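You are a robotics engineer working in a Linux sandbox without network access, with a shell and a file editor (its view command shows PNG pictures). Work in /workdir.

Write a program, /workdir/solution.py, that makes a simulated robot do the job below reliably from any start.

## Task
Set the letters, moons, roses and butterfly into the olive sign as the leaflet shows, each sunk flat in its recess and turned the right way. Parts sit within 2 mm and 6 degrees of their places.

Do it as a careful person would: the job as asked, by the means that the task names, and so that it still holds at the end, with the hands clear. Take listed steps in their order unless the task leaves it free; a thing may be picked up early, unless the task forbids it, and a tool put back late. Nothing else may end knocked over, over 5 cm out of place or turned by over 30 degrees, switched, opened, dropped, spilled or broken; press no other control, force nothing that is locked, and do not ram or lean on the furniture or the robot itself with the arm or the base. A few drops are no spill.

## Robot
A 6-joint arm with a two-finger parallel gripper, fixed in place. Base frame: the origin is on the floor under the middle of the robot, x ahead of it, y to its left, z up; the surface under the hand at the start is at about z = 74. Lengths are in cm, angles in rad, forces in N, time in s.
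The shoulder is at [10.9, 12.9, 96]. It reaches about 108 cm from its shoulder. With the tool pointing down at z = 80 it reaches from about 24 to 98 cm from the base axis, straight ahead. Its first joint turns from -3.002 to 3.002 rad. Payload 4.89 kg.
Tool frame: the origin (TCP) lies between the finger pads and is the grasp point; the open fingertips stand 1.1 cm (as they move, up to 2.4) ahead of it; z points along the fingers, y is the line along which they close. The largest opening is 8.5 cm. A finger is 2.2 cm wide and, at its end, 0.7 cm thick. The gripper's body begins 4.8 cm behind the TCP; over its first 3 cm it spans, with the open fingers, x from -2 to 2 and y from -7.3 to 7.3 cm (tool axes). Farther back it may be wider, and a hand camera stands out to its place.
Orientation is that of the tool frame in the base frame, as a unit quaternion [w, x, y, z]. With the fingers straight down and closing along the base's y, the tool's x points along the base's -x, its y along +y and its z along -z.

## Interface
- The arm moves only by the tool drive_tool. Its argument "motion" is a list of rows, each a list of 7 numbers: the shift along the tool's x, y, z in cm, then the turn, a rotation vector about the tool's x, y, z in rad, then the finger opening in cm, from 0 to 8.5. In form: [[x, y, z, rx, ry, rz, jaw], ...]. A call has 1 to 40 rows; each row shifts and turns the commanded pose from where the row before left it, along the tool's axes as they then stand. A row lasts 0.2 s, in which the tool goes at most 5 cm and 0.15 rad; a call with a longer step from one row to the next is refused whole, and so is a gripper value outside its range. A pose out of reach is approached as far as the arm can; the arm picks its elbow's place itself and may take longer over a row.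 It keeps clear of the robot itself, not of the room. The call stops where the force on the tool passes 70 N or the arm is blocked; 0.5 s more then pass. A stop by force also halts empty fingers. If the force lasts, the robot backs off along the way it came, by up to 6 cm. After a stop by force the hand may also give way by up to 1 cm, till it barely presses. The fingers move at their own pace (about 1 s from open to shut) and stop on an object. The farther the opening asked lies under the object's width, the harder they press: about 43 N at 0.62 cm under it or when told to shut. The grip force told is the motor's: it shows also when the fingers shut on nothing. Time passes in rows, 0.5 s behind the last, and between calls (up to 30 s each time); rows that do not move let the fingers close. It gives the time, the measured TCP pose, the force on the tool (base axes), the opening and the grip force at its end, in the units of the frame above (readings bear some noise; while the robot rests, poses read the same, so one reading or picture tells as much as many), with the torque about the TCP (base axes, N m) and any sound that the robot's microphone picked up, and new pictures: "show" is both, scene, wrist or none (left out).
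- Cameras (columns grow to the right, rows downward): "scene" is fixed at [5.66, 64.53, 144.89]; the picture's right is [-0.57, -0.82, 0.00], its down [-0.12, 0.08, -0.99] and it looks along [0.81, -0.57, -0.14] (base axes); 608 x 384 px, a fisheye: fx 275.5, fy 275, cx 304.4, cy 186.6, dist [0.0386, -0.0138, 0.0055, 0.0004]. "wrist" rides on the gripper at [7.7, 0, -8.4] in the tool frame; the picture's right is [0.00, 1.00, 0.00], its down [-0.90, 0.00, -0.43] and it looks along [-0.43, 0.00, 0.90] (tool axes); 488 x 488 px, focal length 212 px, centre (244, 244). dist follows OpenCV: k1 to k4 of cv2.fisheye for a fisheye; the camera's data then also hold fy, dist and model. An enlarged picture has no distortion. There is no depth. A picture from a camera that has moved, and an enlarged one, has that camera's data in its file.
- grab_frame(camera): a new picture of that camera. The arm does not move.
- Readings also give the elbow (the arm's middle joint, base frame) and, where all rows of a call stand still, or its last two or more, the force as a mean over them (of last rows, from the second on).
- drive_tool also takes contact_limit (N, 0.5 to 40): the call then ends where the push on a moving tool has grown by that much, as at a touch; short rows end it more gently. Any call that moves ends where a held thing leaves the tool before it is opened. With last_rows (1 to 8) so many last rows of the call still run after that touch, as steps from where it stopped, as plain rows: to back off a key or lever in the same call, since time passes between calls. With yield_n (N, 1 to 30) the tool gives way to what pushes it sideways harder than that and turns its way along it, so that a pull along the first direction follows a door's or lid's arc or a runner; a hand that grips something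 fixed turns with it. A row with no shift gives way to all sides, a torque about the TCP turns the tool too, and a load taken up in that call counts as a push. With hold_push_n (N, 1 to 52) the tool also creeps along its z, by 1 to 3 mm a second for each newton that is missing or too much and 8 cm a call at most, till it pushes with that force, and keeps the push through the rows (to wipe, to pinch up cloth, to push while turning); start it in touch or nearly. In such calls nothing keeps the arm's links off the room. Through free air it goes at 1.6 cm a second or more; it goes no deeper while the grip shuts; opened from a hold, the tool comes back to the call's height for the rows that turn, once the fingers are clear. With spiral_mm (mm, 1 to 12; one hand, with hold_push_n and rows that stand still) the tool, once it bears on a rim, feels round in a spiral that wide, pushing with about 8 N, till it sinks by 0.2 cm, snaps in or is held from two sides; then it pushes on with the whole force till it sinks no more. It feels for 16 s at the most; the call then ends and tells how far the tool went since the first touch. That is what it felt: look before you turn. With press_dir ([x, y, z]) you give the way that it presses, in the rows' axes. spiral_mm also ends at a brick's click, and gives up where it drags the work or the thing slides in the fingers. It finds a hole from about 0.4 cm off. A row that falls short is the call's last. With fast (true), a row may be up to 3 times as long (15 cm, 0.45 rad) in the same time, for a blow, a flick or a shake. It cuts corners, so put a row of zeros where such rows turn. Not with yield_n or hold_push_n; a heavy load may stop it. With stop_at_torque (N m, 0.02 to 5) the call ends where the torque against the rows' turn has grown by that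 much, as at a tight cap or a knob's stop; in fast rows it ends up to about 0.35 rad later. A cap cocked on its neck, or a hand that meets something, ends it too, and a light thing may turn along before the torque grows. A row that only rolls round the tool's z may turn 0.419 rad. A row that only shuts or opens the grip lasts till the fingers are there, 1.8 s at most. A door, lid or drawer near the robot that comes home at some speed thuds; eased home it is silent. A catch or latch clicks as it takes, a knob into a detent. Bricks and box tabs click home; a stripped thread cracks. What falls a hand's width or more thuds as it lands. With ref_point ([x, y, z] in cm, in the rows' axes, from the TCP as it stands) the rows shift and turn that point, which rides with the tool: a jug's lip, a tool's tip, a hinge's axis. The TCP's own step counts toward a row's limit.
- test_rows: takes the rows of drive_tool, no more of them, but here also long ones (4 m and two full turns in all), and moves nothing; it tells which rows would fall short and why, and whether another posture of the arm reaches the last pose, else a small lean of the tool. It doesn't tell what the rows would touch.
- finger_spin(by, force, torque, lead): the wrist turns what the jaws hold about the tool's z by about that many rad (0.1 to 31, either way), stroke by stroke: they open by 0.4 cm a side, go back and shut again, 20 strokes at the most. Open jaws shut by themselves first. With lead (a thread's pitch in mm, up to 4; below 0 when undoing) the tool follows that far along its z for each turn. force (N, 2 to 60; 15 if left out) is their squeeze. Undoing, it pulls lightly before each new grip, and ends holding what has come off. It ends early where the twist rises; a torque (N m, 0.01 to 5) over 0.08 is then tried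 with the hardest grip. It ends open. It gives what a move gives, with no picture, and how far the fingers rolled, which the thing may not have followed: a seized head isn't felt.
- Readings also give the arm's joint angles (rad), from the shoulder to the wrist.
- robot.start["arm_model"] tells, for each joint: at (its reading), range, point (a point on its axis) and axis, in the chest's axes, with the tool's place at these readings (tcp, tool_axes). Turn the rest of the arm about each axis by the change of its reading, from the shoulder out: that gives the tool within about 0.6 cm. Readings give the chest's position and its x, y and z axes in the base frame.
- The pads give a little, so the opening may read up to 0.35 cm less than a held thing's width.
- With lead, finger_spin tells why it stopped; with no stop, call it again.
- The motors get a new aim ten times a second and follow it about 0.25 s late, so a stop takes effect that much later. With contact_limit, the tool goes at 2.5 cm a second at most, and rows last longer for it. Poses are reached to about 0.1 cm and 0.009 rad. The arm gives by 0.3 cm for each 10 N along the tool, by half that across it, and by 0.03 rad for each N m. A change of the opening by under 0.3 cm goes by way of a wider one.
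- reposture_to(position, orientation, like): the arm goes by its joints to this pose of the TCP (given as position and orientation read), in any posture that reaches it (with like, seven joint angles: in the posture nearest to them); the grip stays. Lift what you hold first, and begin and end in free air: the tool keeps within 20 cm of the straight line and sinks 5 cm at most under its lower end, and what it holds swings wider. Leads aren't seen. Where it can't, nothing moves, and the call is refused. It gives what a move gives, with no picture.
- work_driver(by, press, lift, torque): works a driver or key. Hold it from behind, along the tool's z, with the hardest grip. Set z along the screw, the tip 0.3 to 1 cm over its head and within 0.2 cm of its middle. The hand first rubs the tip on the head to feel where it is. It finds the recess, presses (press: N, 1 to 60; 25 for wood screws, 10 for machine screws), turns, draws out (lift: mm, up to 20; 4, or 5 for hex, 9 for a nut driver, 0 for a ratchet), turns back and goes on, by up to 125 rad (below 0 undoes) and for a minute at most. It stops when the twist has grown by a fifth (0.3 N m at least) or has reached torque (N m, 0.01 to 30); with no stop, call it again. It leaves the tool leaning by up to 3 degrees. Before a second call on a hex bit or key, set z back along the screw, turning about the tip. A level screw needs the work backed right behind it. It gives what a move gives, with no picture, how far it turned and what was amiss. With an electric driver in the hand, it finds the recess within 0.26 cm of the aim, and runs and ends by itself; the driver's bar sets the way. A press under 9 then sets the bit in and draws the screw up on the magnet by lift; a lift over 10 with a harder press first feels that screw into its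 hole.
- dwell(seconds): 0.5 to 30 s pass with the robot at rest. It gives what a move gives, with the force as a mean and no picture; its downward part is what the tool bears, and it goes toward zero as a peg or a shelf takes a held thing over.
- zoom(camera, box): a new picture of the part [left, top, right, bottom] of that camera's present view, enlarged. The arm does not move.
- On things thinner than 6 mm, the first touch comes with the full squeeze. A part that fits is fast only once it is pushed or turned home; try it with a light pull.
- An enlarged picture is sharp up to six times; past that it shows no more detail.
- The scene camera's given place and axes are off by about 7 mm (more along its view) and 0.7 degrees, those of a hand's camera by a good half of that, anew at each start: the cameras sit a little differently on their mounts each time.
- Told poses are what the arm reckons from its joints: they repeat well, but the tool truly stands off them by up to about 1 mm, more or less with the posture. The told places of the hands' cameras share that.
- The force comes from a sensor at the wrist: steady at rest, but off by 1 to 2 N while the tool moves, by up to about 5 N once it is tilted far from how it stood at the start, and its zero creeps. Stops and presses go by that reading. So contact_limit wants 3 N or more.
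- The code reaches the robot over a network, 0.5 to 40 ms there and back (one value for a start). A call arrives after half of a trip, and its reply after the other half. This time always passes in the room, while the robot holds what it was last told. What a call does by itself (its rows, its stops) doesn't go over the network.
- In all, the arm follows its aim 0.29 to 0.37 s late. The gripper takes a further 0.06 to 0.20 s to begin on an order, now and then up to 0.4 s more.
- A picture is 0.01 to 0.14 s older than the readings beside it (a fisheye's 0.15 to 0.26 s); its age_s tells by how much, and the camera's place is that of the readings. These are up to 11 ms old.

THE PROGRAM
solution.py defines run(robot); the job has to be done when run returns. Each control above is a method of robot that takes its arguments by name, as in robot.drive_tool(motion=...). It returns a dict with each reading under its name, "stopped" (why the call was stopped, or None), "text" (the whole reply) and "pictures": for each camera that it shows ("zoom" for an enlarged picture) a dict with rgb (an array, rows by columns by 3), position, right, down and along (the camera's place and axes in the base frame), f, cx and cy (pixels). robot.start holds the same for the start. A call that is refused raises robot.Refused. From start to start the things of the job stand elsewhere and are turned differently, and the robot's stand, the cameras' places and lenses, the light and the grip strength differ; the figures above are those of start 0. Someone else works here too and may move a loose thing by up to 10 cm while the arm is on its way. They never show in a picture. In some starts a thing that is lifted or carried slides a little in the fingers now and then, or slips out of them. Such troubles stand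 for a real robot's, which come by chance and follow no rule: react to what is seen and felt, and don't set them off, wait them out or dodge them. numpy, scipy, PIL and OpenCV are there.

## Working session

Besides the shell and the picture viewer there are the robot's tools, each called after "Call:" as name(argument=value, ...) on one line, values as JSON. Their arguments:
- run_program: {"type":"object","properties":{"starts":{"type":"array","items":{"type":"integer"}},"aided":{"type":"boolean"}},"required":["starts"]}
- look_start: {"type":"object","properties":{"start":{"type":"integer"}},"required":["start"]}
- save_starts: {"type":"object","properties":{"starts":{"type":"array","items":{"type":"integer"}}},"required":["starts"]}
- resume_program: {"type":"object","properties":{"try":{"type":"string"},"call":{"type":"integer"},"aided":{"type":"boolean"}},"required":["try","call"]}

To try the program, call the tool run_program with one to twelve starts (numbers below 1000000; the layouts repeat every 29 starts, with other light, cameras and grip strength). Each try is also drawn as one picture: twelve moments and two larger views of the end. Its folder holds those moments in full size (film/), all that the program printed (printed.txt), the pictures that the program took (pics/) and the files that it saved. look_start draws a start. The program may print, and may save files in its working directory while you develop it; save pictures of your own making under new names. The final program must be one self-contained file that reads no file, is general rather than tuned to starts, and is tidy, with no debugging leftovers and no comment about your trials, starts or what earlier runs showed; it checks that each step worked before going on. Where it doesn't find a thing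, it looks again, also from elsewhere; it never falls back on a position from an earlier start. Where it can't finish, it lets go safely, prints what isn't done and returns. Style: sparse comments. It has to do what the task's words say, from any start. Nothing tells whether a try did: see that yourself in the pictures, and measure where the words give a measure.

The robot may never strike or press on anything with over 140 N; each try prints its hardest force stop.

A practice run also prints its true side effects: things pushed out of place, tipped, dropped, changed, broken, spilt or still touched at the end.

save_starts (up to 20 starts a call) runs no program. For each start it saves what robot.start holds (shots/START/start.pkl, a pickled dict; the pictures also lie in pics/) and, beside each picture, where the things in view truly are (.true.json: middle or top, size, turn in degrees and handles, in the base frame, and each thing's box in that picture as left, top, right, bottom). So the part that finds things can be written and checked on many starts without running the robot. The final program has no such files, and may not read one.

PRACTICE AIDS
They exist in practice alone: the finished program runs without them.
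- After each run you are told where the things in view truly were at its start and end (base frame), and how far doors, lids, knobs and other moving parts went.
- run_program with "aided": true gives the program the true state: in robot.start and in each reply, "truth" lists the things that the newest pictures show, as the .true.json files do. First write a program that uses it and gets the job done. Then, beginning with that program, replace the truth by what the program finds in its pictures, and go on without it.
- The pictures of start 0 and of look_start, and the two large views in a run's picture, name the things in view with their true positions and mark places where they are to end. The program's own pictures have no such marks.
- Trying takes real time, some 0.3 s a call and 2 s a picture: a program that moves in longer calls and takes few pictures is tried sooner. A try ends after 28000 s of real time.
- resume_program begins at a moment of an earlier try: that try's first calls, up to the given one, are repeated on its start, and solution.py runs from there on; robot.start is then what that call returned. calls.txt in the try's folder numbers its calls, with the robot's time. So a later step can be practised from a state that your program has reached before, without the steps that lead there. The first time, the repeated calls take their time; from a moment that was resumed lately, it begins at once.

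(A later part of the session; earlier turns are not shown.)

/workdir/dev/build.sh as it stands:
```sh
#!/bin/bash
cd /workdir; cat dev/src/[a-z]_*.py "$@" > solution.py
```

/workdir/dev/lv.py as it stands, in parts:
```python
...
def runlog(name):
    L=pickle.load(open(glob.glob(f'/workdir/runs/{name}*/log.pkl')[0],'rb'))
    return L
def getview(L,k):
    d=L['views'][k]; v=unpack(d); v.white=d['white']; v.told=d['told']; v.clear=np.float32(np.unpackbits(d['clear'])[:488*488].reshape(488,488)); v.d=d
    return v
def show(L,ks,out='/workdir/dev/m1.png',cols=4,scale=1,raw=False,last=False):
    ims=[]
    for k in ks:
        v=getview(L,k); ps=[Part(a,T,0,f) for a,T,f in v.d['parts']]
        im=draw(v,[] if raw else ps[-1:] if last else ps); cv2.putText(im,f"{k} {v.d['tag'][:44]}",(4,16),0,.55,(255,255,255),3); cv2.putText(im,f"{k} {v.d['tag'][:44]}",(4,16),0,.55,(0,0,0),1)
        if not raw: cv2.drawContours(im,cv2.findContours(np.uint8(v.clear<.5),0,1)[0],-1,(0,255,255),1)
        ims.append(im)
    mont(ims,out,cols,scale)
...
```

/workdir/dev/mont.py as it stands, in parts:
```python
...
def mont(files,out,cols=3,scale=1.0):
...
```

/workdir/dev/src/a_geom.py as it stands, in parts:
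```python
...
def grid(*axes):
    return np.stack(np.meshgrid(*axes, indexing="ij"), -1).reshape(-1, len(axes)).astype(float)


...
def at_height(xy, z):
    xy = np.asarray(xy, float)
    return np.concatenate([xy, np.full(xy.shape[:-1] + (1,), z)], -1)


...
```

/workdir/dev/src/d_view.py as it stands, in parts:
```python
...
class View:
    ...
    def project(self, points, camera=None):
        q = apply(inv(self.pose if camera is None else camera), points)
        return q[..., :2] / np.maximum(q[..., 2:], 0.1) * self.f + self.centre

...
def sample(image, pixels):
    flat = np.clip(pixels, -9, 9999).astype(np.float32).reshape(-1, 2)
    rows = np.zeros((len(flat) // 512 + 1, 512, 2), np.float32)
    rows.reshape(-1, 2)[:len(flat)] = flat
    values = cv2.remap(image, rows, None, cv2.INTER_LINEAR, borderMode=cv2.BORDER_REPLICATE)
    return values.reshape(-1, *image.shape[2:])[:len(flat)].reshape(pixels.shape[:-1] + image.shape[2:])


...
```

Call:
run_program(starts=[128,136,137,139,140,141,142,143,144,153,158,162], aided=true)

```text
start 128: the program ran to its end; ended at 661 s after 328 calls; force stops 0; side effects: none; picture: runs/020_start128/film.png
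truly, at the start (base frame, cm): letter f tile middle [91.0, -2.6, 74.6], turned -142.0 degrees; letter a tile middle [63.6, -6.7, 75.7], turned 16.0 degrees; letter e tile middle [77.4, 52.9, 75.7], turned -155.0 degrees; letter r tile middle [49.6, 55.8, 74.6], turned -124.0 degrees; letter i tile middle [85.2, 34.1, 75.7], turned -81.0 degrees; letter e tile middle [85.4, 10.4, 75.7], turned -92.0 degrees; letter t tile middle [56.0, 3.5, 75.7], turned -102.0 degrees; letter o tile middle [79.2, -4.1, 75.7], turned 143.0 degrees; letter n tile middle [91.0, 53.7, 74.6], turned -94.0 degrees; letter i tile middle [83.3, 48.5, 75.7], turned -72.0 degrees; letter c tile middle [43.6, 44.5, 74.6], turned -96.0 degrees; letter s tile middle [66.3, 53.2, 75.7], turned 30.0 degrees; crescent moon middle [73.7, 47.6, 75.7], turned -94.0 degrees; half moon middle [47.5, 31.4, 74.6], turned -107.0 degrees; full moon middle [73.7, -0.6, 75.7], turned -83.0 degrees; half moon middle [56.7, 42.4, 75.7], turned -103.0 degrees
truly, at the end (base frame, cm): letter f tile middle [72.6, 33.4, 76.7], turned -89.0 degrees; letter a tile middle [72.6, 29.5, 76.7], turned -89.0 degrees; letter e tile middle [72.7, 25.6, 76.7], turned -89.0 degrees; letter r tile middle [72.7, 21.7, 76.7], turned -89.0 degrees; letter i tile middle [62.7, 21.5, 76.7], turned 91.0 degrees; letter e tile middle [72.8, 13.8, 76.7], turned -89.0 degrees; letter t tile middle [62.6, 33.2, 76.7], turned -89.0 degrees; letter o tile middle [62.6, 29.3, 76.7], turned 91.0 degrees; letter n tile middle [62.7, 25.4, 76.7], turned 91.0 degrees; letter i tile middle [72.8, 17.8, 76.7], turned 91.0 degrees; letter c tile middle [62.8, 17.7, 76.7], turned -89.0 degrees; letter s tile middle [62.8, 13.7, 76.7],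 turned -89.0 degrees; crescent moon middle [67.8, 13.9, 76.7], turned 90.0 degrees; half moon middle [67.8, 18.7, 76.7], turned 92.0 degrees; full moon middle [67.7, 23.6, 76.7], turned -148.0 degrees; half moon middle [67.6, 28.3, 76.7], turned -88.0 degrees
left {}
sim 661s real 929s cpu 31s views 96

start 136: the program ran to its end; ended at 813 s after 384 calls; force stops 0; side effects: none; picture: runs/020_start136/film.png
truly, at the start (base frame, cm): letter f tile middle [51.0, -63.0, 74.6], turned 22.0 degrees; letter a tile middle [59.9, -63.8, 75.7], turned -157.0 degrees; letter e tile middle [61.3, -18.6, 75.7], turned -20.0 degrees; letter r tile middle [71.4, -8.0, 75.7], turned -93.0 degrees; letter i tile middle [62.2, -4.2, 75.7], turned 160.0 degrees; letter e tile middle [61.3, -38.8, 75.7], turned 174.0 degrees; letter t tile middle [76.2, -54.9, 75.7], turned -19.0 degrees; letter o tile middle [84.0, -63.9, 75.7], turned 18.0 degrees; letter n tile middle [94.2, -0.9, 74.6], turned -68.0 degrees; letter c tile middle [43.1, -21.4, 74.6], turned 135.0 degrees; letter s tile middle [80.8, -5.0, 75.7], turned 41.0 degrees; crescent moon middle [81.0, -15.9, 75.7], turned -138.0 degrees; half moon middle [55.0, -28.3, 74.6], turned -18.0 degrees; full moon middle [85.3, -58.9, 75.7], turned 88.0 degrees; half moon middle [71.7, -18.3, 75.7], turned -91.0 degrees; crescent moon middle [66.4, -53.5, 75.7], turned -95.0 degrees
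truly, at the end (base frame, cm): letter f tile middle [77.6, -26.8, 76.7], turned -89.0 degrees; letter a tile middle [77.6, -30.7, 76.7], turned -89.0 degrees; letter e tile middle [77.7, -46.3, 76.7], turned -89.0 degrees; letter r tile middle [77.6, -38.5, 76.7], turned -89.0 degrees; letter i tile middle [77.7, -42.4, 76.7], turned -89.0 degrees; letter e tile middle [77.6, -34.6, 76.7], turned -89.0 degrees; letter t tile middle [67.6, -26.9, 76.7], turned -89.0 degrees; letter o tile middle [67.5, -30.9, 76.7], turned -89.0 degrees; letter n tile middle [67.6, -34.7, 76.7], turned 91.0 degrees; letter i tile middle [67.6, -38.6, 76.7], turned 90.0 degrees; letter c tile middle [67.6, -42.5, 76.7], turned -89.0 degrees; letter s tile middle [67.7, -46.4, 76.7], turned -89.0 degrees; crescent moon middle [72.6, -27.0, 76.7], turned -91.0 degrees; half moon middle [72.6, -41.4, 76.7], turned 92.0 degrees; full moon middle [72.6, -36.6, 76.7], turned 147.0 degrees; half moon middle [72.6, -31.8, 76.7], turned -89.0 degrees
[524s v62] TROUBLE 13: the fingers shut to 2.3 cm (None)
left {}
sim 813s real 1100s cpu 34s views 102

start 137: the program ran to its end; ended at 723 s after 354 calls; force stops 0; side effects: none; picture: runs/020_start137/film.png
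truly, at the start (base frame, cm): letter f tile middle [82.9, -45.2, 75.7], turned 101.0 degrees; letter a tile middle [61.7, -44.3, 75.7], turned -73.0 degrees; letter e tile middle [54.8, 0.4, 75.7], turned 103.0 degrees; letter r tile middle [85.9, 0.7, 75.7], turned 8.0 degrees; letter i tile middle [43.2, -16.5, 74.6], turned 20.0 degrees; letter e tile middle [76.1, -40.7, 75.7], turned 22.0 degrees; letter t tile middle [85.5, -28.2, 75.7], turned 26.0 degrees; letter o tile middle [67.0, -48.1, 75.7], turned -162.0 degrees; letter n tile middle [91.2, 19.6, 74.6], turned -57.0 degrees; letter i tile middle [91.5, 7.2, 74.6], turned -173.0 degrees; letter c tile middle [85.1, -7.9, 75.7], turned 170.0 degrees; letter s tile middle [81.6, 10.9, 75.7], turned -157.0 degrees; crescent moon middle [72.5, -0.2, 75.7], turned -125.0 degrees; half moon middle [56.3, -11.6, 75.7], turned -170.0 degrees; full moon middle [73.7, -48.7, 75.7], turned -83.0 degrees; half moon middle [64.8, -3.4, 75.7], turned 126.0 degrees
truly, at the end (base frame, cm): letter f tile middle [72.5, -11.7, 76.7], turned -89.0 degrees; letter a tile middle [72.5, -15.6, 76.7], turned -89.0 degrees; letter e tile middle [72.8, -31.2, 76.7], turned -89.0 degrees; letter r tile middle [72.7, -23.4, 76.7], turned -89.0 degrees; letter i tile middle [72.7, -27.3, 76.7], turned 91.0 degrees; letter e tile middle [72.6, -19.5, 76.7], turned -89.0 degrees; letter t tile middle [62.5, -11.8, 76.7], turned -89.0 degrees; letter o tile middle [62.6, -15.7, 76.7], turned -89.0 degrees; letter n tile middle [62.6, -19.6, 76.7], turned -89.0 degrees; letter i tile middle [62.6, -23.5, 76.7], turned -89.0 degrees; letter c tile middle [62.7, -27.4, 76.7], turned -89.0 degrees; letter s tile middle [62.7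, -31.3, 76.7], turned -89.0 degrees; crescent moon middle [67.5, -11.9, 76.7], turned -91.0 degrees; half moon middle [67.6, -16.7, 76.7], turned -89.0 degrees; full moon middle [67.6, -21.5, 76.7], turned 23.0 degrees; half moon middle [67.7, -26.3, 76.7], turned 91.0 degrees
[189s v30] TROUBLE 3: the fingers shut to 1.8 cm (None)
left {}
sim 723s real 1020s cpu 34s views 105

start 139: the program ran to its end; ended at 772 s after 366 calls; force stops 0; side effects: none; picture: runs/020_start139/film.png
truly, at the start (base frame, cm): letter f tile middle [94.9, -36.5, 74.6], turned -177.0 degrees; letter a tile middle [60.4, -19.5, 75.7], turned 134.0 degrees; letter e tile middle [84.3, 17.0, 75.7], turned -148.0 degrees; letter r tile middle [65.9, 18.5, 75.7], turned -29.0 degrees; letter i tile middle [101.5, 21.8, 74.6], turned 122.0 degrees; letter e tile middle [90.0, -14.4, 75.7], turned 93.0 degrees; letter t tile middle [84.2, -34.0, 75.7], turned -23.0 degrees; letter o tile middle [55.2, -8.8, 74.6], turned -62.0 degrees; letter n tile middle [66.1, 13.7, 75.7], turned -82.0 degrees; letter i tile middle [90.1, 36.1, 74.6], turned -98.0 degrees; letter c tile middle [90.3, -1.9, 75.7], turned -163.0 degrees; letter s tile middle [77.4, 23.4, 75.7], turned 116.0 degrees; crescent moon middle [78.7, 17.6, 75.7], turned -94.0 degrees; half moon middle [60.6, 6.0, 75.7], turned -122.0 degrees; full moon middle [79.1, -27.4, 75.7], turned 54.0 degrees; half moon middle [76.3, 10.7, 75.7], turned 0.0 degrees
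truly, at the end (base frame, cm): letter f tile middle [77.7, 3.3, 76.7], turned -90.0 degrees; letter a tile middle [77.6, -0.6, 76.7], turned -90.0 degrees; letter e tile middle [77.6, -4.5, 76.7], turned -90.0 degrees; letter r tile middle [77.6, -8.4, 76.7], turned -90.0 degrees; letter i tile middle [67.6, -8.3, 76.7], turned -90.0 degrees; letter e tile middle [77.6, -16.2, 76.7], turned -90.0 degrees; letter t tile middle [67.7, 3.3, 76.7], turned -90.0 degrees; letter o tile middle [67.6, -0.6, 76.7], turned -90.0 degrees; letter n tile middle [67.6, -4.5, 76.7], turned -90.0 degrees; letter i tile middle [77.6, -12.3, 76.7], turned 90.0 degrees; letter c tile middle [67.5, -12.2, 76.7], turned -90.0 degrees; letter s tile middle [67.5, -16.1, 76.7], turned -90.0 degrees; crescent moon middle [72.7, 3.2, 76.7], turned -89.0 degrees; half moon middle [72.6, -11.2, 76.7], turned 90.0 degrees; full moon middle [72.7, -6.4, 76.7], turned 54.0 degrees; half moon middle [72.6, -1.6, 76.7], turned -90.0 degrees
[213s v26] TROUBLE 4: the part slipped out (stopped in row 24: the held thing left t)
[312s v39] TROUBLE 7: the part slipped out (stopped in row 3: the held thing left th)
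[325s v41] TROUBLE 7: the part is gone (None)
[343s v43] TROUBLE 7: the part slipped out (stopped in row 10: the held thing left t)
left {}
sim 772s real 1105s cpu 36s views 102

start 140: the program ran to its end; ended at 922 s after 449 calls; force stops 0; side effects: none; picture: runs/020_start140/film.png
truly, at the start (base frame, cm): letter f tile middle [60.5, 54.9, 75.7], turned 34.0 degrees; letter a tile middle [57.8, 27.9, 75.3], turned -107.0 degrees; letter e tile middle [10.0, 73.3, 75.7], turned -138.0 degrees; letter r tile middle [30.6, 74.7, 75.7], turned 99.0 degrees; letter i tile middle [34.6, 85.3, 75.7], turned -117.0 degrees; letter e tile middle [79.0, 55.0, 74.6], turned 5.0 degrees; letter t tile middle [30.8, 35.8, 74.6], turned 13.0 degrees; letter o tile middle [55.0, 41.9, 75.7], turned 51.0 degrees; letter n tile middle [28.7, 50.3, 75.7], turned -128.0 degrees; letter i tile middle [59.6, 62.2, 75.7], turned 148.0 degrees; letter c tile middle [8.2, 67.3, 75.3], turned -25.0 degrees; letter s tile middle [23.8, 55.2, 75.7], turned 112.0 degrees; crescent moon middle [27.5, 82.1, 75.7], turned 177.0 degrees; half moon middle [14.2, 51.6, 74.6], turned 164.0 degrees; full moon middle [62.1, 47.7, 75.7], turned -133.0 degrees; half moon middle [16.2, 66.0, 75.7], turned -29.0 degrees
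truly, at the end (base frame, cm): letter f tile middle [35.0, 67.8, 76.7], turned -44.0 degrees; letter a tile middle [37.7, 65.0, 76.7], turned -45.0 degrees; letter e tile middle [48.8, 54.1, 76.7], turned -44.0 degrees; letter r tile middle [43.3, 59.6, 76.7], turned -44.0 degrees; letter i tile middle [36.3, 52.4, 76.7], turned -44.0 degrees; letter e tile middle [40.5, 62.3, 76.7], turned -45.0 degrees; letter t tile middle [27.9, 60.7, 76.7], turned -44.0 degrees; letter o tile middle [30.7, 57.9, 76.7], turned 136.0 degrees; letter n tile middle [33.5, 55.2, 76.7], turned 136.0 degrees; letter i tile middle [46.0, 56.8, 76.7], turned -44.0 degrees; letter c tile middle [39.0, 49.7, 76.7], turned -44.0 degrees; letter s tile middle [41.9, 46.9, 76.7], turned -44.0 degrees; crescent moon middle [31.6, 64.1, 76.7], turned -45.0 degrees; half moon middle [41.8, 54.0, 76.7], turned 136.0 degrees; full moon middle [38.4, 57.4, 76.7], turned 20.0 degrees; half moon middle [35.0, 60.7, 76.7], turned -45.0 degrees
left {}
sim 922s real 1219s cpu 64s views 142

start 141: the program ran to its end; ended at 692 s after 317 calls; force stops 0; side effects: none; picture: runs/020_start141/film.png
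truly, at the start (base frame, cm): letter f tile middle [47.1, -65.1, 74.6], turned -74.0 degrees; letter a tile middle [68.7, -59.2, 75.7], turned -10.0 degrees; letter e tile middle [45.4, -5.8, 74.6], turned 105.0 degrees; letter r tile middle [64.4, -7.1, 75.7], turned -61.0 degrees; letter i tile middle [59.3, -6.6, 75.7], turned -67.0 degrees; letter e tile middle [47.9, -38.9, 75.2], turned 124.0 degrees; letter t tile middle [58.6, -59.7, 75.7], turned -32.0 degrees; letter o tile middle [70.7, -53.9, 75.7], turned 26.0 degrees; letter n tile middle [92.4, -9.7, 74.6], turned -51.0 degrees; letter i tile middle [75.7, -18.3, 75.7], turned -83.0 degrees; letter c tile middle [77.2, -11.8, 75.7], turned -175.0 degrees; letter s tile middle [86.5, -10.0, 74.6], turned 30.0 degrees; crescent moon middle [66.9, -15.5, 75.7], turned -5.0 degrees; half moon middle [40.2, -24.9, 74.6], turned -18.0 degrees; full moon middle [75.2, -61.9, 75.7], turned -47.0 degrees; half moon middle [61.7, -18.3, 75.7], turned -91.0 degrees
truly, at the end (base frame, cm): letter f tile middle [67.5, -26.8, 76.7], turned -89.0 degrees; letter a tile middle [67.6, -30.7, 76.7], turned -89.0 degrees; letter e tile middle [67.6, -34.6, 76.7], turned -89.0 degrees; letter r tile middle [67.6, -38.5, 76.7], turned -89.0 degrees; letter i tile middle [57.6, -38.7, 76.7], turned -89.0 degrees; letter e tile middle [67.7, -46.3, 76.7], turned -89.0 degrees; letter t tile middle [57.6, -27.0, 76.7], turned -89.0 degrees; letter o tile middle [57.6, -30.9, 76.7], turned -89.0 degrees; letter n tile middle [57.6, -34.8, 76.7], turned 91.0 degrees; letter i tile middle [67.7, -42.4, 76.7], turned 91.0 degrees; letter c tile middle [57.6, -42.6, 76.7], turned -89.0 degrees; letter s tile middle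 [57.7, -46.4, 76.7], turned -89.0 degrees; crescent moon middle [62.7, -46.2, 76.7], turned 90.0 degrees; half moon middle [62.6, -41.4, 76.7], turned 92.0 degrees; full moon middle [62.6, -36.6, 76.7], turned -43.0 degrees; half moon middle [62.6, -31.8, 76.7], turned -89.0 degrees
left {}
sim 692s real 1030s cpu 27s views 91

start 142: the program ran to its end; ended at 770 s after 370 calls; force stops 0; side effects: none; picture: runs/020_start142/film.png
truly, at the start (base frame, cm): letter f tile middle [57.1, 50.2, 75.7], turned -42.0 degrees; letter a tile middle [23.5, 47.6, 75.7], turned 99.0 degrees; letter e tile middle [27.4, 77.7, 75.7], turned 7.0 degrees; letter r tile middle [11.9, 43.1, 74.6], turned -160.0 degrees; letter i tile middle [12.7, 76.5, 75.7], turned -133.0 degrees; letter e tile middle [49.9, 49.1, 75.7], turned -88.0 degrees; letter t tile middle [65.1, 49.1, 75.7], turned -156.0 degrees; letter o tile middle [35.0, 34.3, 75.5], turned 178.0 degrees; letter n tile middle [31.5, 81.5, 75.7], turned 87.0 degrees; letter i tile middle [14.2, 85.6, 75.7], turned -51.0 degrees; letter c tile middle [-0.3, 70.9, 75.7], turned -146.0 degrees; letter s tile middle [26.7, 97.9, 74.6], turned 23.0 degrees; crescent moon middle [16.3, 78.8, 75.7], turned -44.0 degrees; half moon middle [7.0, 51.0, 74.6], turned 179.0 degrees; full moon middle [52.5, 44.6, 75.7], turned -38.0 degrees; half moon middle [9.6, 64.1, 75.7], turned 14.0 degrees
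truly, at the end (base frame, cm): letter f tile middle [27.7, 67.8, 76.7], turned -45.0 degrees; letter a tile middle [30.5, 65.1, 76.7], turned -45.0 degrees; letter e tile middle [41.6, 54.1, 76.7], turned -45.0 degrees; letter r tile middle [36.0, 59.6, 76.7], turned -45.0 degrees; letter i tile middle [38.8, 56.8, 76.7], turned -45.0 degrees; letter e tile middle [33.3, 62.3, 76.7], turned -45.0 degrees; letter t tile middle [20.7, 60.7, 76.7], turned -45.0 degrees; letter o tile middle [23.4, 57.9, 76.7], turned 135.0 degrees; letter n tile middle [26.2, 55.3, 76.7], turned 135.0 degrees; letter i tile middle [29.0, 52.5, 76.7], turned -45.0 degrees; letter c tile middle [31.7, 49.7, 76.7], turned -45.0 degrees; letter s tile middle [34.5, 47.0, 76.7], turned -45.0 degrees; crescent moon middle [24.3, 64.2, 76.7], turned -46.0 degrees; half moon middle [34.5, 54.0, 76.7], turned 136.0 degrees; full moon middle [31.1, 57.4, 76.7], turned 36.0 degrees; half moon middle [27.7, 60.8, 76.7], turned -45.0 degrees
[79s v14] TROUBLE 0: the part slipped out (stopped in row 4: the held thing left th)
[194s v29] TROUBLE 4: the part slipped out (stopped in row 23: the held thing left t)
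[286s v39] TROUBLE 6: stopped on the way (stopped in row 32: the held thing left t)
[481s v65] TROUBLE 13: the part is gone (None)
left {}
sim 770s real 1102s cpu 35s views 106

start 143: the program ran to its end; ended at 987 s after 450 calls; force stops 0; side effects: none; picture: runs/020_start143/film.png
truly, at the start (base frame, cm): letter f tile middle [89.7, 21.4, 75.7], turned 32.0 degrees; letter a tile middle [81.7, 8.8, 75.7], turned -148.0 degrees; letter e tile middle [54.2, 21.0, 75.3], turned 179.0 degrees; letter r tile middle [60.5, 65.1, 74.6], turned -110.0 degrees; letter i tile middle [62.6, 16.7, 75.7], turned -179.0 degrees; letter e tile middle [71.7, 49.5, 75.7], turned 126.0 degrees; letter t tile middle [51.8, 26.2, 75.7], turned -19.0 degrees; letter o tile middle [86.7, 13.2, 75.7], turned 117.0 degrees; letter n tile middle [51.6, 74.6, 74.6], turned 32.0 degrees; letter i tile middle [46.7, 32.1, 75.7], turned -130.0 degrees; letter c tile middle [59.4, 57.4, 75.7], turned 6.0 degrees; letter s tile middle [40.4, 54.7, 75.7], turned 108.0 degrees; crescent moon middle [55.5, 61.2, 75.7], turned -30.0 degrees; half moon middle [39.8, 40.8, 75.7], turned 34.0 degrees; full moon middle [84.4, 19.9, 75.7], turned -38.0 degrees; half moon middle [49.5, 44.8, 75.7], turned -46.0 degrees
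truly, at the end (base frame, cm): letter f tile middle [59.6, 43.1, 76.7], turned -45.0 degrees; letter a tile middle [62.4, 40.4, 76.7], turned -44.0 degrees; letter e tile middle [73.5, 29.4, 76.7], turned -45.0 degrees; letter r tile middle [68.0, 34.9, 76.7], turned -44.0 degrees; letter i tile middle [70.7, 32.2, 76.7], turned -45.0 degrees; letter e tile middle [65.2, 37.7, 76.7], turned -45.0 degrees; letter t tile middle [52.6, 36.0, 76.7], turned -45.0 degrees; letter o tile middle [55.4, 33.2, 76.7], turned -45.0 degrees; letter n tile middle [58.2, 30.5, 76.7], turned -45.0 degrees; letter i tile middle [60.9, 27.7, 76.7], turned -45.0 degrees; letter c tile middle [63.7, 25.1, 76.7], turned -45.0 degrees; letter s tile middle [66.5, 22.4, 76.7], turned -45.0 degrees; crescent moon middle [56.2, 39.5, 76.7], turned -45.0 degrees; half moon middle [59.6, 36.1, 76.7], turned -43.0 degrees; full moon middle [63.1, 32.7, 76.7], turned -157.0 degrees; half moon middle [66.5, 29.4, 76.7], turned 137.0 degrees
[183s v25] TROUBLE 3: the part slipped out (stopped in row 12: the held thing left t)
[594s v90] TROUBLE 10: the fingers shut to 2.2 cm (None)
left {}
sim 987s real 1292s cpu 55s views 141

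start 144: the program ran to its end; ended at 725 s after 325 calls; force stops 0; side effects: none; picture: runs/020_start144/film.png
truly, at the start (base frame, cm): letter f tile middle [75.9, 41.6, 75.7], turned 18.0 degrees; letter a tile middle [54.0, 21.2, 75.3], turned -3.0 degrees; letter e tile middle [14.1, 51.7, 74.6], turned 94.0 degrees; letter r tile middle [23.6, 62.2, 75.7], turned 101.0 degrees; letter i tile middle [14.8, 63.3, 75.7], turned -128.0 degrees; letter e tile middle [48.7, 29.2, 75.7], turned 75.0 degrees; letter t tile middle [65.3, 26.2, 75.7], turned 57.0 degrees; letter o tile middle [56.6, 37.3, 75.7], turned 5.0 degrees; letter n tile middle [24.7, 56.0, 75.7], turned -70.0 degrees; letter i tile middle [40.7, 84.2, 74.6], turned 63.0 degrees; letter c tile middle [42.8, 77.0, 75.7], turned -118.0 degrees; letter s tile middle [37.0, 80.8, 75.7], turned 128.0 degrees; crescent moon middle [31.7, 69.4, 75.7], turned -62.0 degrees; half moon middle [26.9, 49.3, 75.4], turned -14.0 degrees; full moon middle [69.9, 44.9, 75.7], turned 39.0 degrees; half moon middle [31.6, 61.6, 75.7], turned 156.0 degrees
truly, at the end (base frame, cm): letter f tile middle [41.9, 60.6, 76.7], turned -44.0 degrees; letter a tile middle [44.7, 57.9, 76.7], turned -44.0 degrees; letter e tile middle [56.0, 47.1, 76.7], turned -44.0 degrees; letter r tile middle [50.3, 52.5, 76.7], turned -44.0 degrees; letter i tile middle [53.2, 49.8, 76.7], turned 136.0 degrees; letter e tile middle [47.5, 55.2, 76.7], turned -44.0 degrees; letter t tile middle [34.9, 53.4, 76.7], turned -44.0 degrees; letter o tile middle [37.8, 50.7, 76.7], turned 136.0 degrees; letter n tile middle [40.6, 47.9, 76.7], turned -44.0 degrees; letter i tile middle [43.3, 45.3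, 76.7], turned 136.0 degrees; letter c tile middle [46.2, 42.5, 76.7], turned -44.0 degrees; letter s tile middle [49.0, 39.8, 76.7], turned -44.0 degrees; crescent moon middle [52.4, 43.5, 76.7], turned 138.0 degrees; half moon middle [48.9, 46.9, 76.7], turned 135.0 degrees; full moon middle [45.4, 50.2, 76.7], turned -162.0 degrees; half moon middle [42.0, 53.5, 76.7], turned -44.0 degrees
left {}
sim 725s real 1044s cpu 27s views 94

start 153: the program ran to its end; ended at 1038 s after 525 calls; force stops 0; side effects: none; picture: runs/020_start153/film.png
truly, at the start (base frame, cm): letter f tile middle [32.3, -98.1, 75.4], turned -137.0 degrees; letter a tile middle [11.6, -64.2, 74.6], turned -112.0 degrees; letter e tile middle [25.0, -47.9, 74.6], turned 141.0 degrees; letter r tile middle [42.8, -42.5, 75.7], turned 62.0 degrees; letter i tile middle [78.8, -55.6, 74.6], turned -85.0 degrees; letter e tile middle [39.3, -87.3, 75.7], turned -164.0 degrees; letter t tile middle [50.3, -77.6, 75.7], turned -126.0 degrees; letter o tile middle [23.3, -54.6, 74.6], turned -30.0 degrees; letter n tile middle [64.2, -58.8, 75.7], turned 135.0 degrees; letter i tile middle [46.6, -81.5, 75.7], turned -55.0 degrees; letter c tile middle [82.2, -61.0, 74.6], turned 1.0 degrees; letter s tile middle [50.8, -39.4, 75.7], turned -61.0 degrees; crescent moon middle [65.0, -43.4, 75.7], turned -37.0 degrees; half moon middle [33.5, -43.7, 74.6], turned -102.0 degrees; full moon middle [34.3, -83.8, 75.7], turned 58.0 degrees; half moon middle [55.9, -45.5, 75.7], turned -140.0 degrees
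truly, at the end (base frame, cm): letter f tile middle [49.9, -59.6, 76.7], turned -134.0 degrees; letter a tile middle [47.2, -62.4, 76.7], turned -134.0 degrees; letter e tile middle [44.5, -65.2, 76.7], turned -134.0 degrees; letter r tile middle [41.7, -68.0, 76.7], turned -134.0 degrees; letter i tile middle [34.7, -61.0, 76.7], turned -134.0 degrees; letter e tile middle [36.3, -73.5, 76.7], turned -134.0 degrees; letter t tile middle [42.8, -52.6, 76.7], turned -135.0 degrees; letter o tile middle [40.1, -55.4, 76.7], turned -134.0 degrees; letter n tile middle [37.4, -58.1, 76.7], turned -134.0 degrees; letter i tile middle [39.0, -70.7, 76.7], turned -134.0 degrees; letter c tile middle [31.8, -63.7, 76.7], turned -135.0 degrees; letter s tile middle [29.2, -66.5, 76.7], turned -134.0 degrees; crescent moon middle [46.3, -56.2, 76.7], turned -133.0 degrees; half moon middle [36.2, -66.5, 76.7], turned 47.0 degrees; full moon middle [39.5, -63.1, 76.7], turned 55.0 degrees; half moon middle [42.9, -59.6, 76.7], turned -135.0 degrees
[712s v92] TROUBLE 17: the part slipped out (stopped in row 22: the held thing left t)
[968s v152] TROUBLE 2: the part sits badly in the fingers (None)
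left {}
sim 1038s real 1385s cpu 66s views 180

start 158: the program ran to its end; ended at 799 s after 364 calls; force stops 0; side effects: none; picture: runs/020_start158/film.png
truly, at the start (base frame, cm): letter f tile middle [54.1, 33.4, 75.7], turned 78.0 degrees; letter a tile middle [27.5, 34.8, 74.6], turned -163.0 degrees; letter e tile middle [33.9, 70.8, 75.7], turned -159.0 degrees; letter r tile middle [20.1, 73.8, 75.7], turned 119.0 degrees; letter i tile middle [33.6, 92.4, 74.6], turned 161.0 degrees; letter e tile middle [55.2, 40.7, 75.7], turned 100.0 degrees; letter t tile middle [65.3, 52.5, 75.7], turned 176.0 degrees; letter o tile middle [60.2, 45.3, 75.7], turned 102.0 degrees; letter n tile middle [11.3, 47.1, 74.6], turned -168.0 degrees; letter i tile middle [25.2, 48.8, 74.6], turned 137.0 degrees; letter c tile middle [42.2, 90.5, 74.6], turned -89.0 degrees; letter s tile middle [23.1, 80.9, 75.7], turned 152.0 degrees; crescent moon middle [26.0, 77.4, 75.7], turned 47.0 degrees; half moon middle [19.9, 54.1, 74.6], turned -33.0 degrees; full moon middle [63.1, 41.1, 75.7], turned -38.0 degrees; half moon middle [24.6, 63.8, 75.7], turned -135.0 degrees
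truly, at the end (base frame, cm): letter f tile middle [38.5, 64.2, 76.7], turned -45.0 degrees; letter a tile middle [41.2, 61.4, 76.7], turned -45.0 degrees; letter e tile middle [52.3, 50.5, 76.7], turned -45.0 degrees; letter r tile middle [46.8, 56.0, 76.7], turned -45.0 degrees; letter i tile middle [49.5, 53.2, 76.7], turned -44.0 degrees; letter e tile middle [44.0, 58.6, 76.7], turned -45.0 degrees; letter t tile middle [31.4, 57.0, 76.7], turned -44.0 degrees; letter o tile middle [34.2, 54.3, 76.7], turned -45.0 degrees; letter n tile middle [37.0, 51.5, 76.7], turned -45.0 degrees; letter i tile middle [39.8, 48.8, 76.7], turned -44.0 degrees; letter c tile middle [42.4, 46.1, 76.7], turned -45.0 degrees; letter s tile middle [45.3, 43.3, 76.7], turned -45.0 degrees; crescent moon middle [35.0, 60.5, 76.7], turned -45.0 degrees; half moon middle [45.3, 50.4, 76.7], turned 135.0 degrees; full moon middle [41.8, 53.8, 76.7], turned 68.0 degrees; half moon middle [38.4, 57.1, 76.7], turned -43.0 degrees
left {}
sim 799s real 1134s cpu 32s views 100

start 162: the program ran to its end; ended at 807 s after 370 calls; force stops 0; side effects: none; picture: runs/020_start162/film.png
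truly, at the start (base frame, cm): letter f tile middle [61.0, 21.8, 75.7], turned -166.0 degrees; letter a tile middle [48.8, 10.3, 74.6], turned 88.0 degrees; letter r tile middle [39.0, 77.4, 75.7], turned 43.0 degrees; letter e tile middle [77.7, 46.6, 75.2], turned 127.0 degrees; letter t tile middle [63.4, 41.9, 75.7], turned 106.0 degrees; letter o tile middle [57.2, 38.1, 75.7], turned 62.0 degrees; letter i tile middle [33.7, 67.2, 75.7], turned 132.0 degrees; letter c tile middle [28.2, 42.9, 74.6], turned 81.0 degrees; letter s tile middle [24.5, 64.5, 75.7], turned -99.0 degrees; half moon middle [25.4, 53.8, 75.7], turned 180.0 degrees; full moon middle [66.7, 37.5, 75.7], turned -38.0 degrees; crescent moon middle [30.8, 25.5, 74.6], turned 153.0 degrees; rose boss middle [45.2, 30.6, 75.2], turned -36.0 degrees; rose boss middle [35.1, 30.5, 74.6], turned 135.0 degrees; butterfly tile middle [58.6, 28.9, 75.7], turned 119.0 degrees; green t-shirt middle [80.6, 13.5, 77.5], its own corners (two of the hem, then the upper outer ends) [[77.5, 10.4, 74.5], [81.6, 12.3, 74.5], [89.6, 11.3, 74.5], [72.3, 20.2, 74.7]], the middle of its top edge [82.4, 18.8, 74.5], 20% lying open
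truly, at the end (base frame, cm): letter f tile middle [42.0, 60.8, 76.7], turned -45.0 degrees; letter a tile middle [44.7, 58.1, 76.7], turned -45.0 degrees; letter e tile middle [55.8, 47.1, 76.7], turned -45.0 degrees; letter r tile middle [50.3, 52.6, 76.7], turned -45.0 degrees; letter i tile middle [43.2, 45.6, 76.7], turned 135.0 degrees; letter e tile middle [47.5, 55.3, 76.7], turned -45.0 degrees; letter t tile middle [34.9, 53.7, 76.7], turned -45.0 degrees; letter o tile middle [37.7, 51.0, 76.7], turned -45.0 degrees; letter n tile middle [40.4, 48.3, 76.7], turned 135.0 degrees; letter i tile middle [53.0, 49.8, 76.7], turned -45.0 degrees; letter c tile middle [46.0, 42.8, 76.7], turned -45.0 degrees; letter s tile middle [48.8, 40.1, 76.7], turned -45.0 degrees; crescent moon middle [38.6, 57.2, 76.7], turned -45.0 degrees; half moon middle [48.8, 47.0, 76.7], turned 135.0 degrees; full moon middle [45.4, 50.5, 76.7], turned 117.0 degrees; half moon middle [41.9, 53.8, 76.7], turned -46.0 degrees
[145s v20] TROUBLE 1: the part is gone (None)
left {}
sim 807s real 1098s cpu 36s views 110
```

```bash
cd /workdir; dev/build.sh; cd dev; cat > ends.py <<'E'
from lv import *
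ims=[]
for run in sorted(glob.glob(f'/workdir/runs/{sys.argv[1]}_*')):
    L=runlog(run.split('/')[-1]); v=getview(L,len(L['views'])-1)
    xy=at_height(grid(np.arange(14.5,-9,-.06),np.arange(-14.5,14.5,.06))[:,::-1],.9)
    im=sample(v.rgb,v.project(xy)).reshape(len(np.arange(14.5,-9,-.06)),-1,3)[...,::-1].copy()
    cv2.putText(im,run[-3:],(4,20),0,.7,(0,0,255),2); ims.append(im)
mont(ims,'/workdir/dev/m1.png',4,1)
E
python ends.py 020; tail -50 ../runs/020_start153/notes.txt | cut -c1-190
```

```text
[947s v146] chk 7 I I fit 0.71 off [ 0.   -0.04  0.  ] tilt 0.0 turn 0.4 n 2 gain -0.03
[947s v146] chk 8 E E fit 0.71 off [-0.01 -0.02  0.  ] tilt 0.0 turn 0.2 n 2 gain -0.06
[947s v146] chk 9 crescent crescent fit 0.71 off [-0.03 -0.01  0.  ] tilt 0.0 turn 2.8 n 2 gain -0.09
[947s v146] chk 10 half half fit 0.77 off [-0.03 -0.02  0.  ] tilt 0.0 turn -0.7 n 2 gain -0.07
[947s v146] chk 11 full full fit 0.86 off [-0.01 -0.06  0.01] tilt 0.0 turn -0.7 n 2 gain -0.07
[947s v146] chk 12 half half fit 0.80 off [0.01 0.06 0.01] tilt 0.0 turn 1.7 n 2 gain -0.06
[947s v146] chk 13 crescent crescent fit 0.80 off [0.01 0.06 0.  ] tilt 0.0 turn -0.6 n 2 gain -0.07
[947s v146] chk 14 T T fit 0.65 off [-0.02 -0.01  0.  ] tilt 0.0 turn 0.0 n 2 gain -0.13
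[947s v146] chk 15 O O fit 0.68 off [-0.08 -0.   -0.07] tilt 5.0 turn -0.1 n 2 gain 0.06
[951s v148] study O [-5.7 -5.2  0.2] -> O [-5.65 -5.17  0.25] tilt 0 fit 0.76 n 2
[951s v148] chk 16 N N fit 0.75 off [-0.1  -0.05  0.  ] tilt 0.0 turn -0.1 n 2 gain -0.05
[951s v148] chk 17 I I fit 0.81 off [-0.08 -0.03  0.  ] tilt 0.0 turn -0.4 n 2 gain -0.07
[951s v148] chk 18 C C fit 0.65 off [ 0.02 -0.1  -0.02] tilt 5.3 turn -0.8 n 2 gain 0.02
[956s v150] study C [ 6.1 -5.1  0.2] -> C [ 6.05 -5.11  0.27] tilt 0 fit 0.77 n 2
[956s v150] chk 19 S S fit 0.67 off [-0.09 -0.06  0.  ] tilt 0.0 turn 0.5 n 2 gain -0.07
[960s v151] pick 2 rose at [5.4 9.5 0.4] tilt 8 yaw 6.9 direct True lean 8
[968s v152] ins 2 rose fit 0.96 moved [ 0.23  0.1  -0.18] [ -0.  -28.3  -0. ]
[968s v152] TROUBLE 2: the part sits badly in the fingers (None)
[979s v153] scan doubts 8
[986s v156] study E [9.8 5.  0.6] -> E [9.82 4.97 0.25] tilt 0 fit 0.78 n 2
[990s v157] pick 2 rose at [20.8  0.5 -0.7] tilt 0 yaw -51.2 direct True lean 0
[999s v158] ins 2 rose fit 0.88 moved [-0.13  0.13 -0.01] [-0.   0.2  0. ]
[1004s v158]   sign [ 0.13 -0.14] 0.7 land [0.04 0.07 0.01]
[1007s v159] chk 2 rose rose fit 0.74 off [ 0.01 -0.    0.  ] tilt 0.0 turn -20.6 n 1 gain 0.00
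[1011s v169] chk 0 butterfly butterfly fit 0.74 off [ 0.   -0.02  0.  ] tilt 0.0 turn -0.1 n 2 gain -0.08
[1011s v169] chk 1 rose rose fit 0.73 off [-0.   -0.05  0.1 ] tilt 6.7 turn -3.6 n 2 gain 0.01
[1015s v171] study rose [-5.4  9.4  0.4] -> rose [-5.39  9.4   0.25] tilt 0 fit 0.75 n 2
[1015s v171] chk 2 rose rose fit 0.65 off [ 0.05 -0.08  0.1 ] tilt 5.6 turn -14.5 n 2 gain 0.03
[1021s v173] study rose [5.4 9.5 0.3] -> rose [5.44 9.53 0.29] tilt 0 fit 0.75 n 2
[1021s v173] chk 3 F F fit 0.58 off [ 0.03 -0.01 -0.  ] tilt 0.0 turn 0.4 n 2 gain -0.00
[1021s v173] chk 4 A A fit 0.73 off [-0.03  0.    0.01] tilt 5.9 turn 0.1 n 2 gain 0.08
[1025s v175] study A [-5.8  4.8  0.3] -> A [-5.77  4.8   0.29] tilt 0 fit 0.83 n 2
[1025s v175] chk 5 E E fit 0.77 off [ 0.01 -0.01  0.  ] tilt 0.0 turn -0.2 n 2 gain -0.07
[1025s v175] chk 6 R R fit 0.73 off [ 0.   -0.03  0.  ] tilt 0.0 turn 0.1 n 2 gain -0.03
[1025s v175] chk 7 I I fit 0.70 off [ 0.01 -0.04  0.  ] tilt 0.0 turn 0.2 n 2 gain -0.02
[1025s v175] chk 8 E E fit 0.72 off [-0.   -0.03  0.  ] tilt 0.0 turn -0.1 n 2 gain -0.05
[1025s v175] chk 9 crescent crescent fit 0.71 off [-0.01  0.01  0.  ] tilt 0.0 turn 2.5 n 2 gain -0.09
[1025s v175] chk 10 half half fit 0.76 off [-0.02 -0.01  0.01] tilt 0.0 turn -0.8 n 2 gain -0.06
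[1025s v175] chk 11 full full fit 0.86 off [-0.   -0.05  0.01] tilt 0.0 turn 0.7 n 2 gain -0.07
[1025s v175] chk 12 half half fit 0.79 off [0.01 0.05 0.01] tilt 0.0 turn 1.6 n 2 gain -0.06
[1025s v175] chk 13 crescent crescent fit 0.78 off [0.02 0.06 0.  ] tilt 0.0 turn -0.6 n 2 gain -0.07
[1025s v175] chk 14 T T fit 0.67 off [-0.02  0.02  0.  ] tilt 0.0 turn -0.4 n 2 gain -0.17
[1025s v175] chk 15 O O fit 0.68 off [-0.08  0.02 -0.05] tilt 5.3 turn -0.2 n 2 gain 0.07
[1030s v177] study O [-5.7 -5.2  0.2] -> O [-5.67 -5.17  0.28] tilt 0 fit 0.75 n 2
[1030s v177] chk 16 N N fit 0.75 off [-0.09 -0.01  0.  ] tilt 0.0 turn -0.2 n 2 gain -0.04
[1030s v177] chk 17 I I fit 0.81 off [-0.08 -0.    0.  ] tilt 0.0 turn -0.3 n 2 gain -0.08
[1030s v177] chk 18 C C fit 0.65 off [ 0.02 -0.06 -0.  ] tilt 5.9 turn -0.4 n 2 gain 0.03
[1034s v179] study C [ 6.1 -5.1  0.2] -> C [ 6.04 -5.1   0.26] tilt 0 fit 0.76 n 2
[1034s v179] chk 19 S S fit 0.67 off [-0.11 -0.05  0.  ] tilt 0.0 turn 0.1 n 2 gain -0.06
[1038s v180] end
```

View /workdir/dev/m1.png

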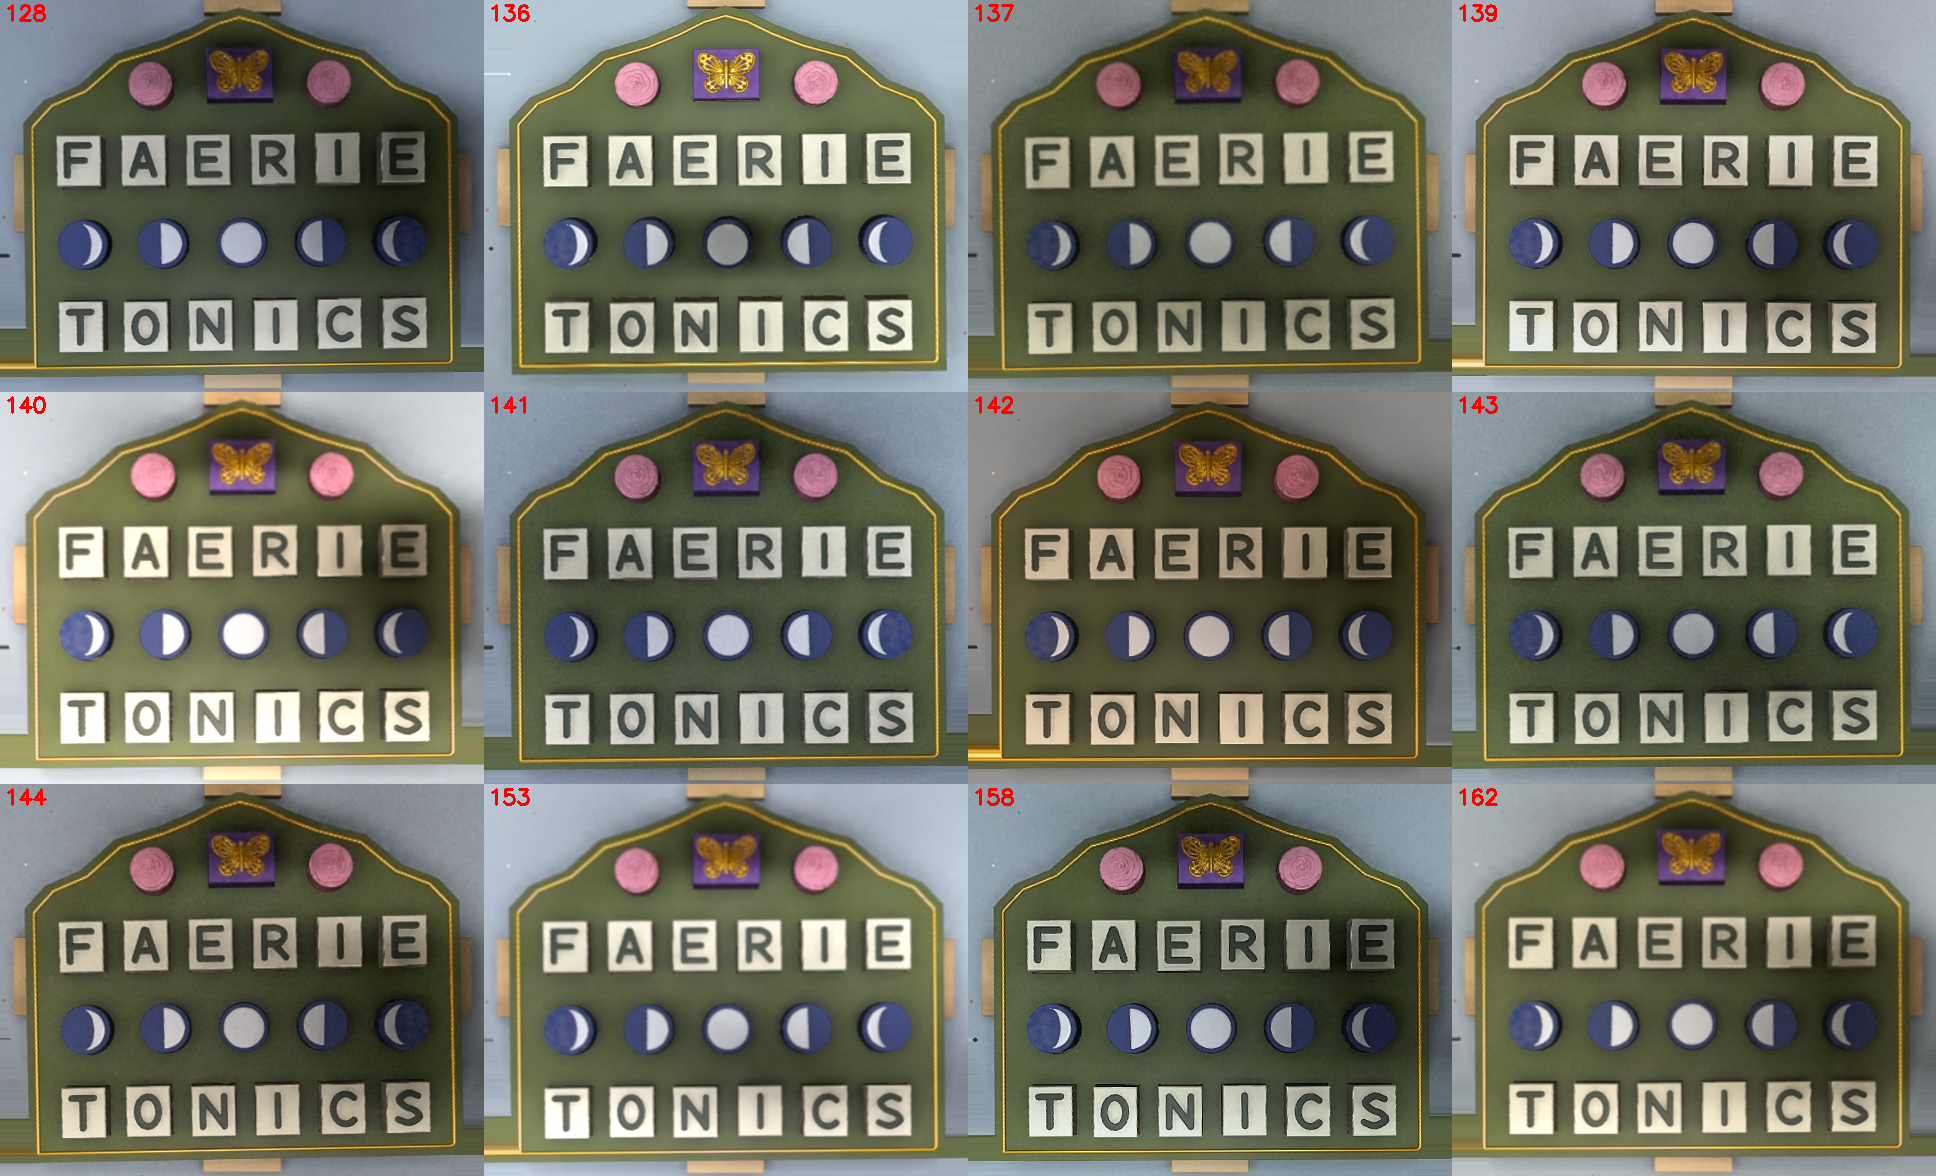

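```bash
cd /workdir/dev; grep -n -i "rose" ../runs/020_start153/notes.txt | cut -c1-170; echo; grep -h -B3 -A4 "fingers shut\|stopped on the way" ../runs/020_*/notes.txt | cut -c1-170
```

```text
8:[116s v18] pick 1 rose at [24.  11.9 -0.8] tilt 0 yaw -11.3 direct True lean 7
9:[125s v19] ins 1 rose fit 0.94 moved [ 0.    0.12 -0.09] [-0.   2.5 -0. ]
11:[133s v20] chk 1 rose rose fit 0.81 off [-0.02 -0.02  0.  ] tilt 0.0 turn 11.9 n 1 gain 0.00
12:[135s v21] pick 2 rose at [-2.1 17.8 -0.7] tilt 0 yaw 9.8 direct True lean 0
13:[143s v22] ins 2 rose fit 0.89 moved [-0.05  0.12  0.  ] [-0.   0.2  0. ]
15:[158s v23] chk 2 rose rose fit 0.70 off [0.01 0.02 0.  ] tilt 0.0 turn 10.1 n 1 gain 0.00
115:[937s v142] chk 1 rose rose fit 0.72 off [-0.04 -0.    0.  ] tilt 0.0 turn -1.2 n 2 gain -0.00
116:[937s v142] chk 2 rose rose fit 0.67 off [-0.03 -0.07  0.2 ] tilt 5.5 turn -13.6 n 2 gain 0.06
117:[942s v144] study rose [5.4 9.5 0.5] -> rose [5.43 9.47 0.43] tilt 8 fit 0.84 n 2
138:[960s v151] pick 2 rose at [5.4 9.5 0.4] tilt 8 yaw 6.9 direct True lean 8
139:[968s v152] ins 2 rose fit 0.96 moved [ 0.23  0.1  -0.18] [ -0.  -28.3  -0. ]
143:[990s v157] pick 2 rose at [20.8  0.5 -0.7] tilt 0 yaw -51.2 direct True lean 0
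144:[999s v158] ins 2 rose fit 0.88 moved [-0.13  0.13 -0.01] [-0.   0.2  0. ]
146:[1007s v159] chk 2 rose rose fit 0.74 off [ 0.01 -0.    0.  ] tilt 0.0 turn -20.6 n 1 gain 0.00
148:[1011s v169] chk 1 rose rose fit 0.73 off [-0.   -0.05  0.1 ] tilt 6.7 turn -3.6 n 2 gain 0.01
149:[1015s v171] study rose [-5.4  9.4  0.4] -> rose [-5.39  9.4   0.25] tilt 0 fit 0.75 n 2
150:[1015s v171] chk 2 rose rose fit 0.65 off [ 0.05 -0.08  0.1 ] tilt 5.6 turn -14.5 n 2 gain 0.03
151:[1021s v173] study rose [5.4 9.5 0.3] -> rose [5.44 9.53 0.29] tilt 0 fit 0.75 n 2

[512s v60]   sign [ 0.03 -0.09] 0.4 land [0.03 0.04 0.33] spiral [-0.07  0.09 -0.05] it sank and bears again, or is h
[517s v61] chk 12 half half fit 0.91 off [-0.03  0.04 -0.  ] tilt 0.0 turn 1.7 n 1 gain 0.00
[520s v62] pick 13 crescent at [17.  -6.3 -0.8] tilt 0 yaw -4.3 direct True lean 0
[524s v62] TROUBLE 13: the fingers shut to 2.3 cm (None)
[533s v64] pick 13 crescent at [26.  -7.  -0.8] tilt 0 yaw -6.9 direct True lean 0
[545s v65] ins 13 crescent fit 0.87 moved [-0.07 -0.12  0.  ] [-0.   0.2 -0.1]
[560s v65]   sign [ 0.04 -0.14] 0.2 land [0.1  0.   0.38] spiral [-0.11  0.07 -0.04] it sank and bears again, or is h
[565s v66] chk 13 crescent crescent fit 0.90 off [-0.06 -0.02  0.  ] tilt 0.0 turn 0.4 n 1 gain 0.00
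--
[178s v28]   sign [0.11 0.03] 0.9 land [-0.03 -0.    0.04]
[182s v29] chk 2 rose rose fit 0.73 off [-0.03  0.    0.  ] tilt 0.0 turn 4.2 n 1 gain 0.00
[184s v30] pick 3 F at [23.7 15.2 -0.7] tilt 0 yaw -168.7 direct True lean 0
[189s v30] TROUBLE 3: the fingers shut to 1.8 cm (None)
[199s v32] pick 3 F at [30.6 12.6 -0.7] tilt 0 yaw 179.9 direct True lean 0
[211s v33] ins 3 F fit 0.90 moved [ 0.11  0.15 -0.  ] [-0.   0.7  0.1]
[224s v33]   sign [0.15 0.04] 0.8 land [0.05 0.02 0.36] spiral [ 0.21 -0.06  0.05] it sank and bears again, or is h
[226s v34] chk 3 F F fit 0.86 off [ 0.02 -0.05  0.  ] tilt 0.0 turn 0.1 n 1 gain 0.00
--
[266s v37]   sign [0.09 0.09] -0.2 land [-0.   -0.04  0.4 ] spiral [ 0.    0.07 -0.03] it sank and bears again, or is h
[270s v38] chk 5 E E fit 0.88 off [ 0.04 -0.05 -0.  ] tilt 0.0 turn 0.2 n 1 gain 0.00
[273s v39] pick 6 R at [ -3.6 -23.8  -1.9] tilt 0 yaw -114.6 direct True lean 0
[286s v39] TROUBLE 6: stopped on the way (stopped in row 32: the held thing left t)
[301s v43] study R [ 0.9 -1.9  0.6] -> R [ 0.88 -1.89  0.67] tilt 0 fit 0.85 n 2
[307s v44] pick 6 R at [ 0.9 -1.9  0.6] tilt 0 yaw 52.1 direct True lean 0
[316s v45] ins 6 R fit 0.89 moved [-0.02 -0.16  0.  ] [ 0.   0.2 -0.1]
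[329s v45]   sign [ 0.05 -0.09] 0.1 land [-0.08  0.    0.17] spiral [-0.37  0.13 -0.02] it sank and bears again, or is h
--
[581s v88]   sign [0.08 0.15] 1.0 land [-0.04  0.09 -0.04]
[586s v89] chk 9 crescent crescent fit 0.92 off [ 0.04 -0.02  0.  ] tilt 0.0 turn 0.1 n 1 gain 0.00
[589s v90] pick 10 half at [-18.2  -1.   -0.8] tilt 0 yaw -1.5 direct True lean 0
[594s v90] TROUBLE 10: the fingers shut to 2.2 cm (None)
[604s v92] pick 10 half at [-22.2 -10.7  -0.8] tilt 0 yaw 79.3 direct True lean 0
[620s v93] ins 10 half fit 0.81 moved [ 0.17 -0.09  0.31] [ 0.  -0.3 -3.1]
[635s v93]   sign [0.1 0.1] 0.7 land [0.07 0.02 0.34] spiral [-0.11  0.03 -0.05] it sank and bears again, or is h
[640s v94] chk 10 half half fit 0.93 off [-0.04 -0.03 -0.  ] tilt 0.0 turn 1.2 n 1 gain 0.00
```

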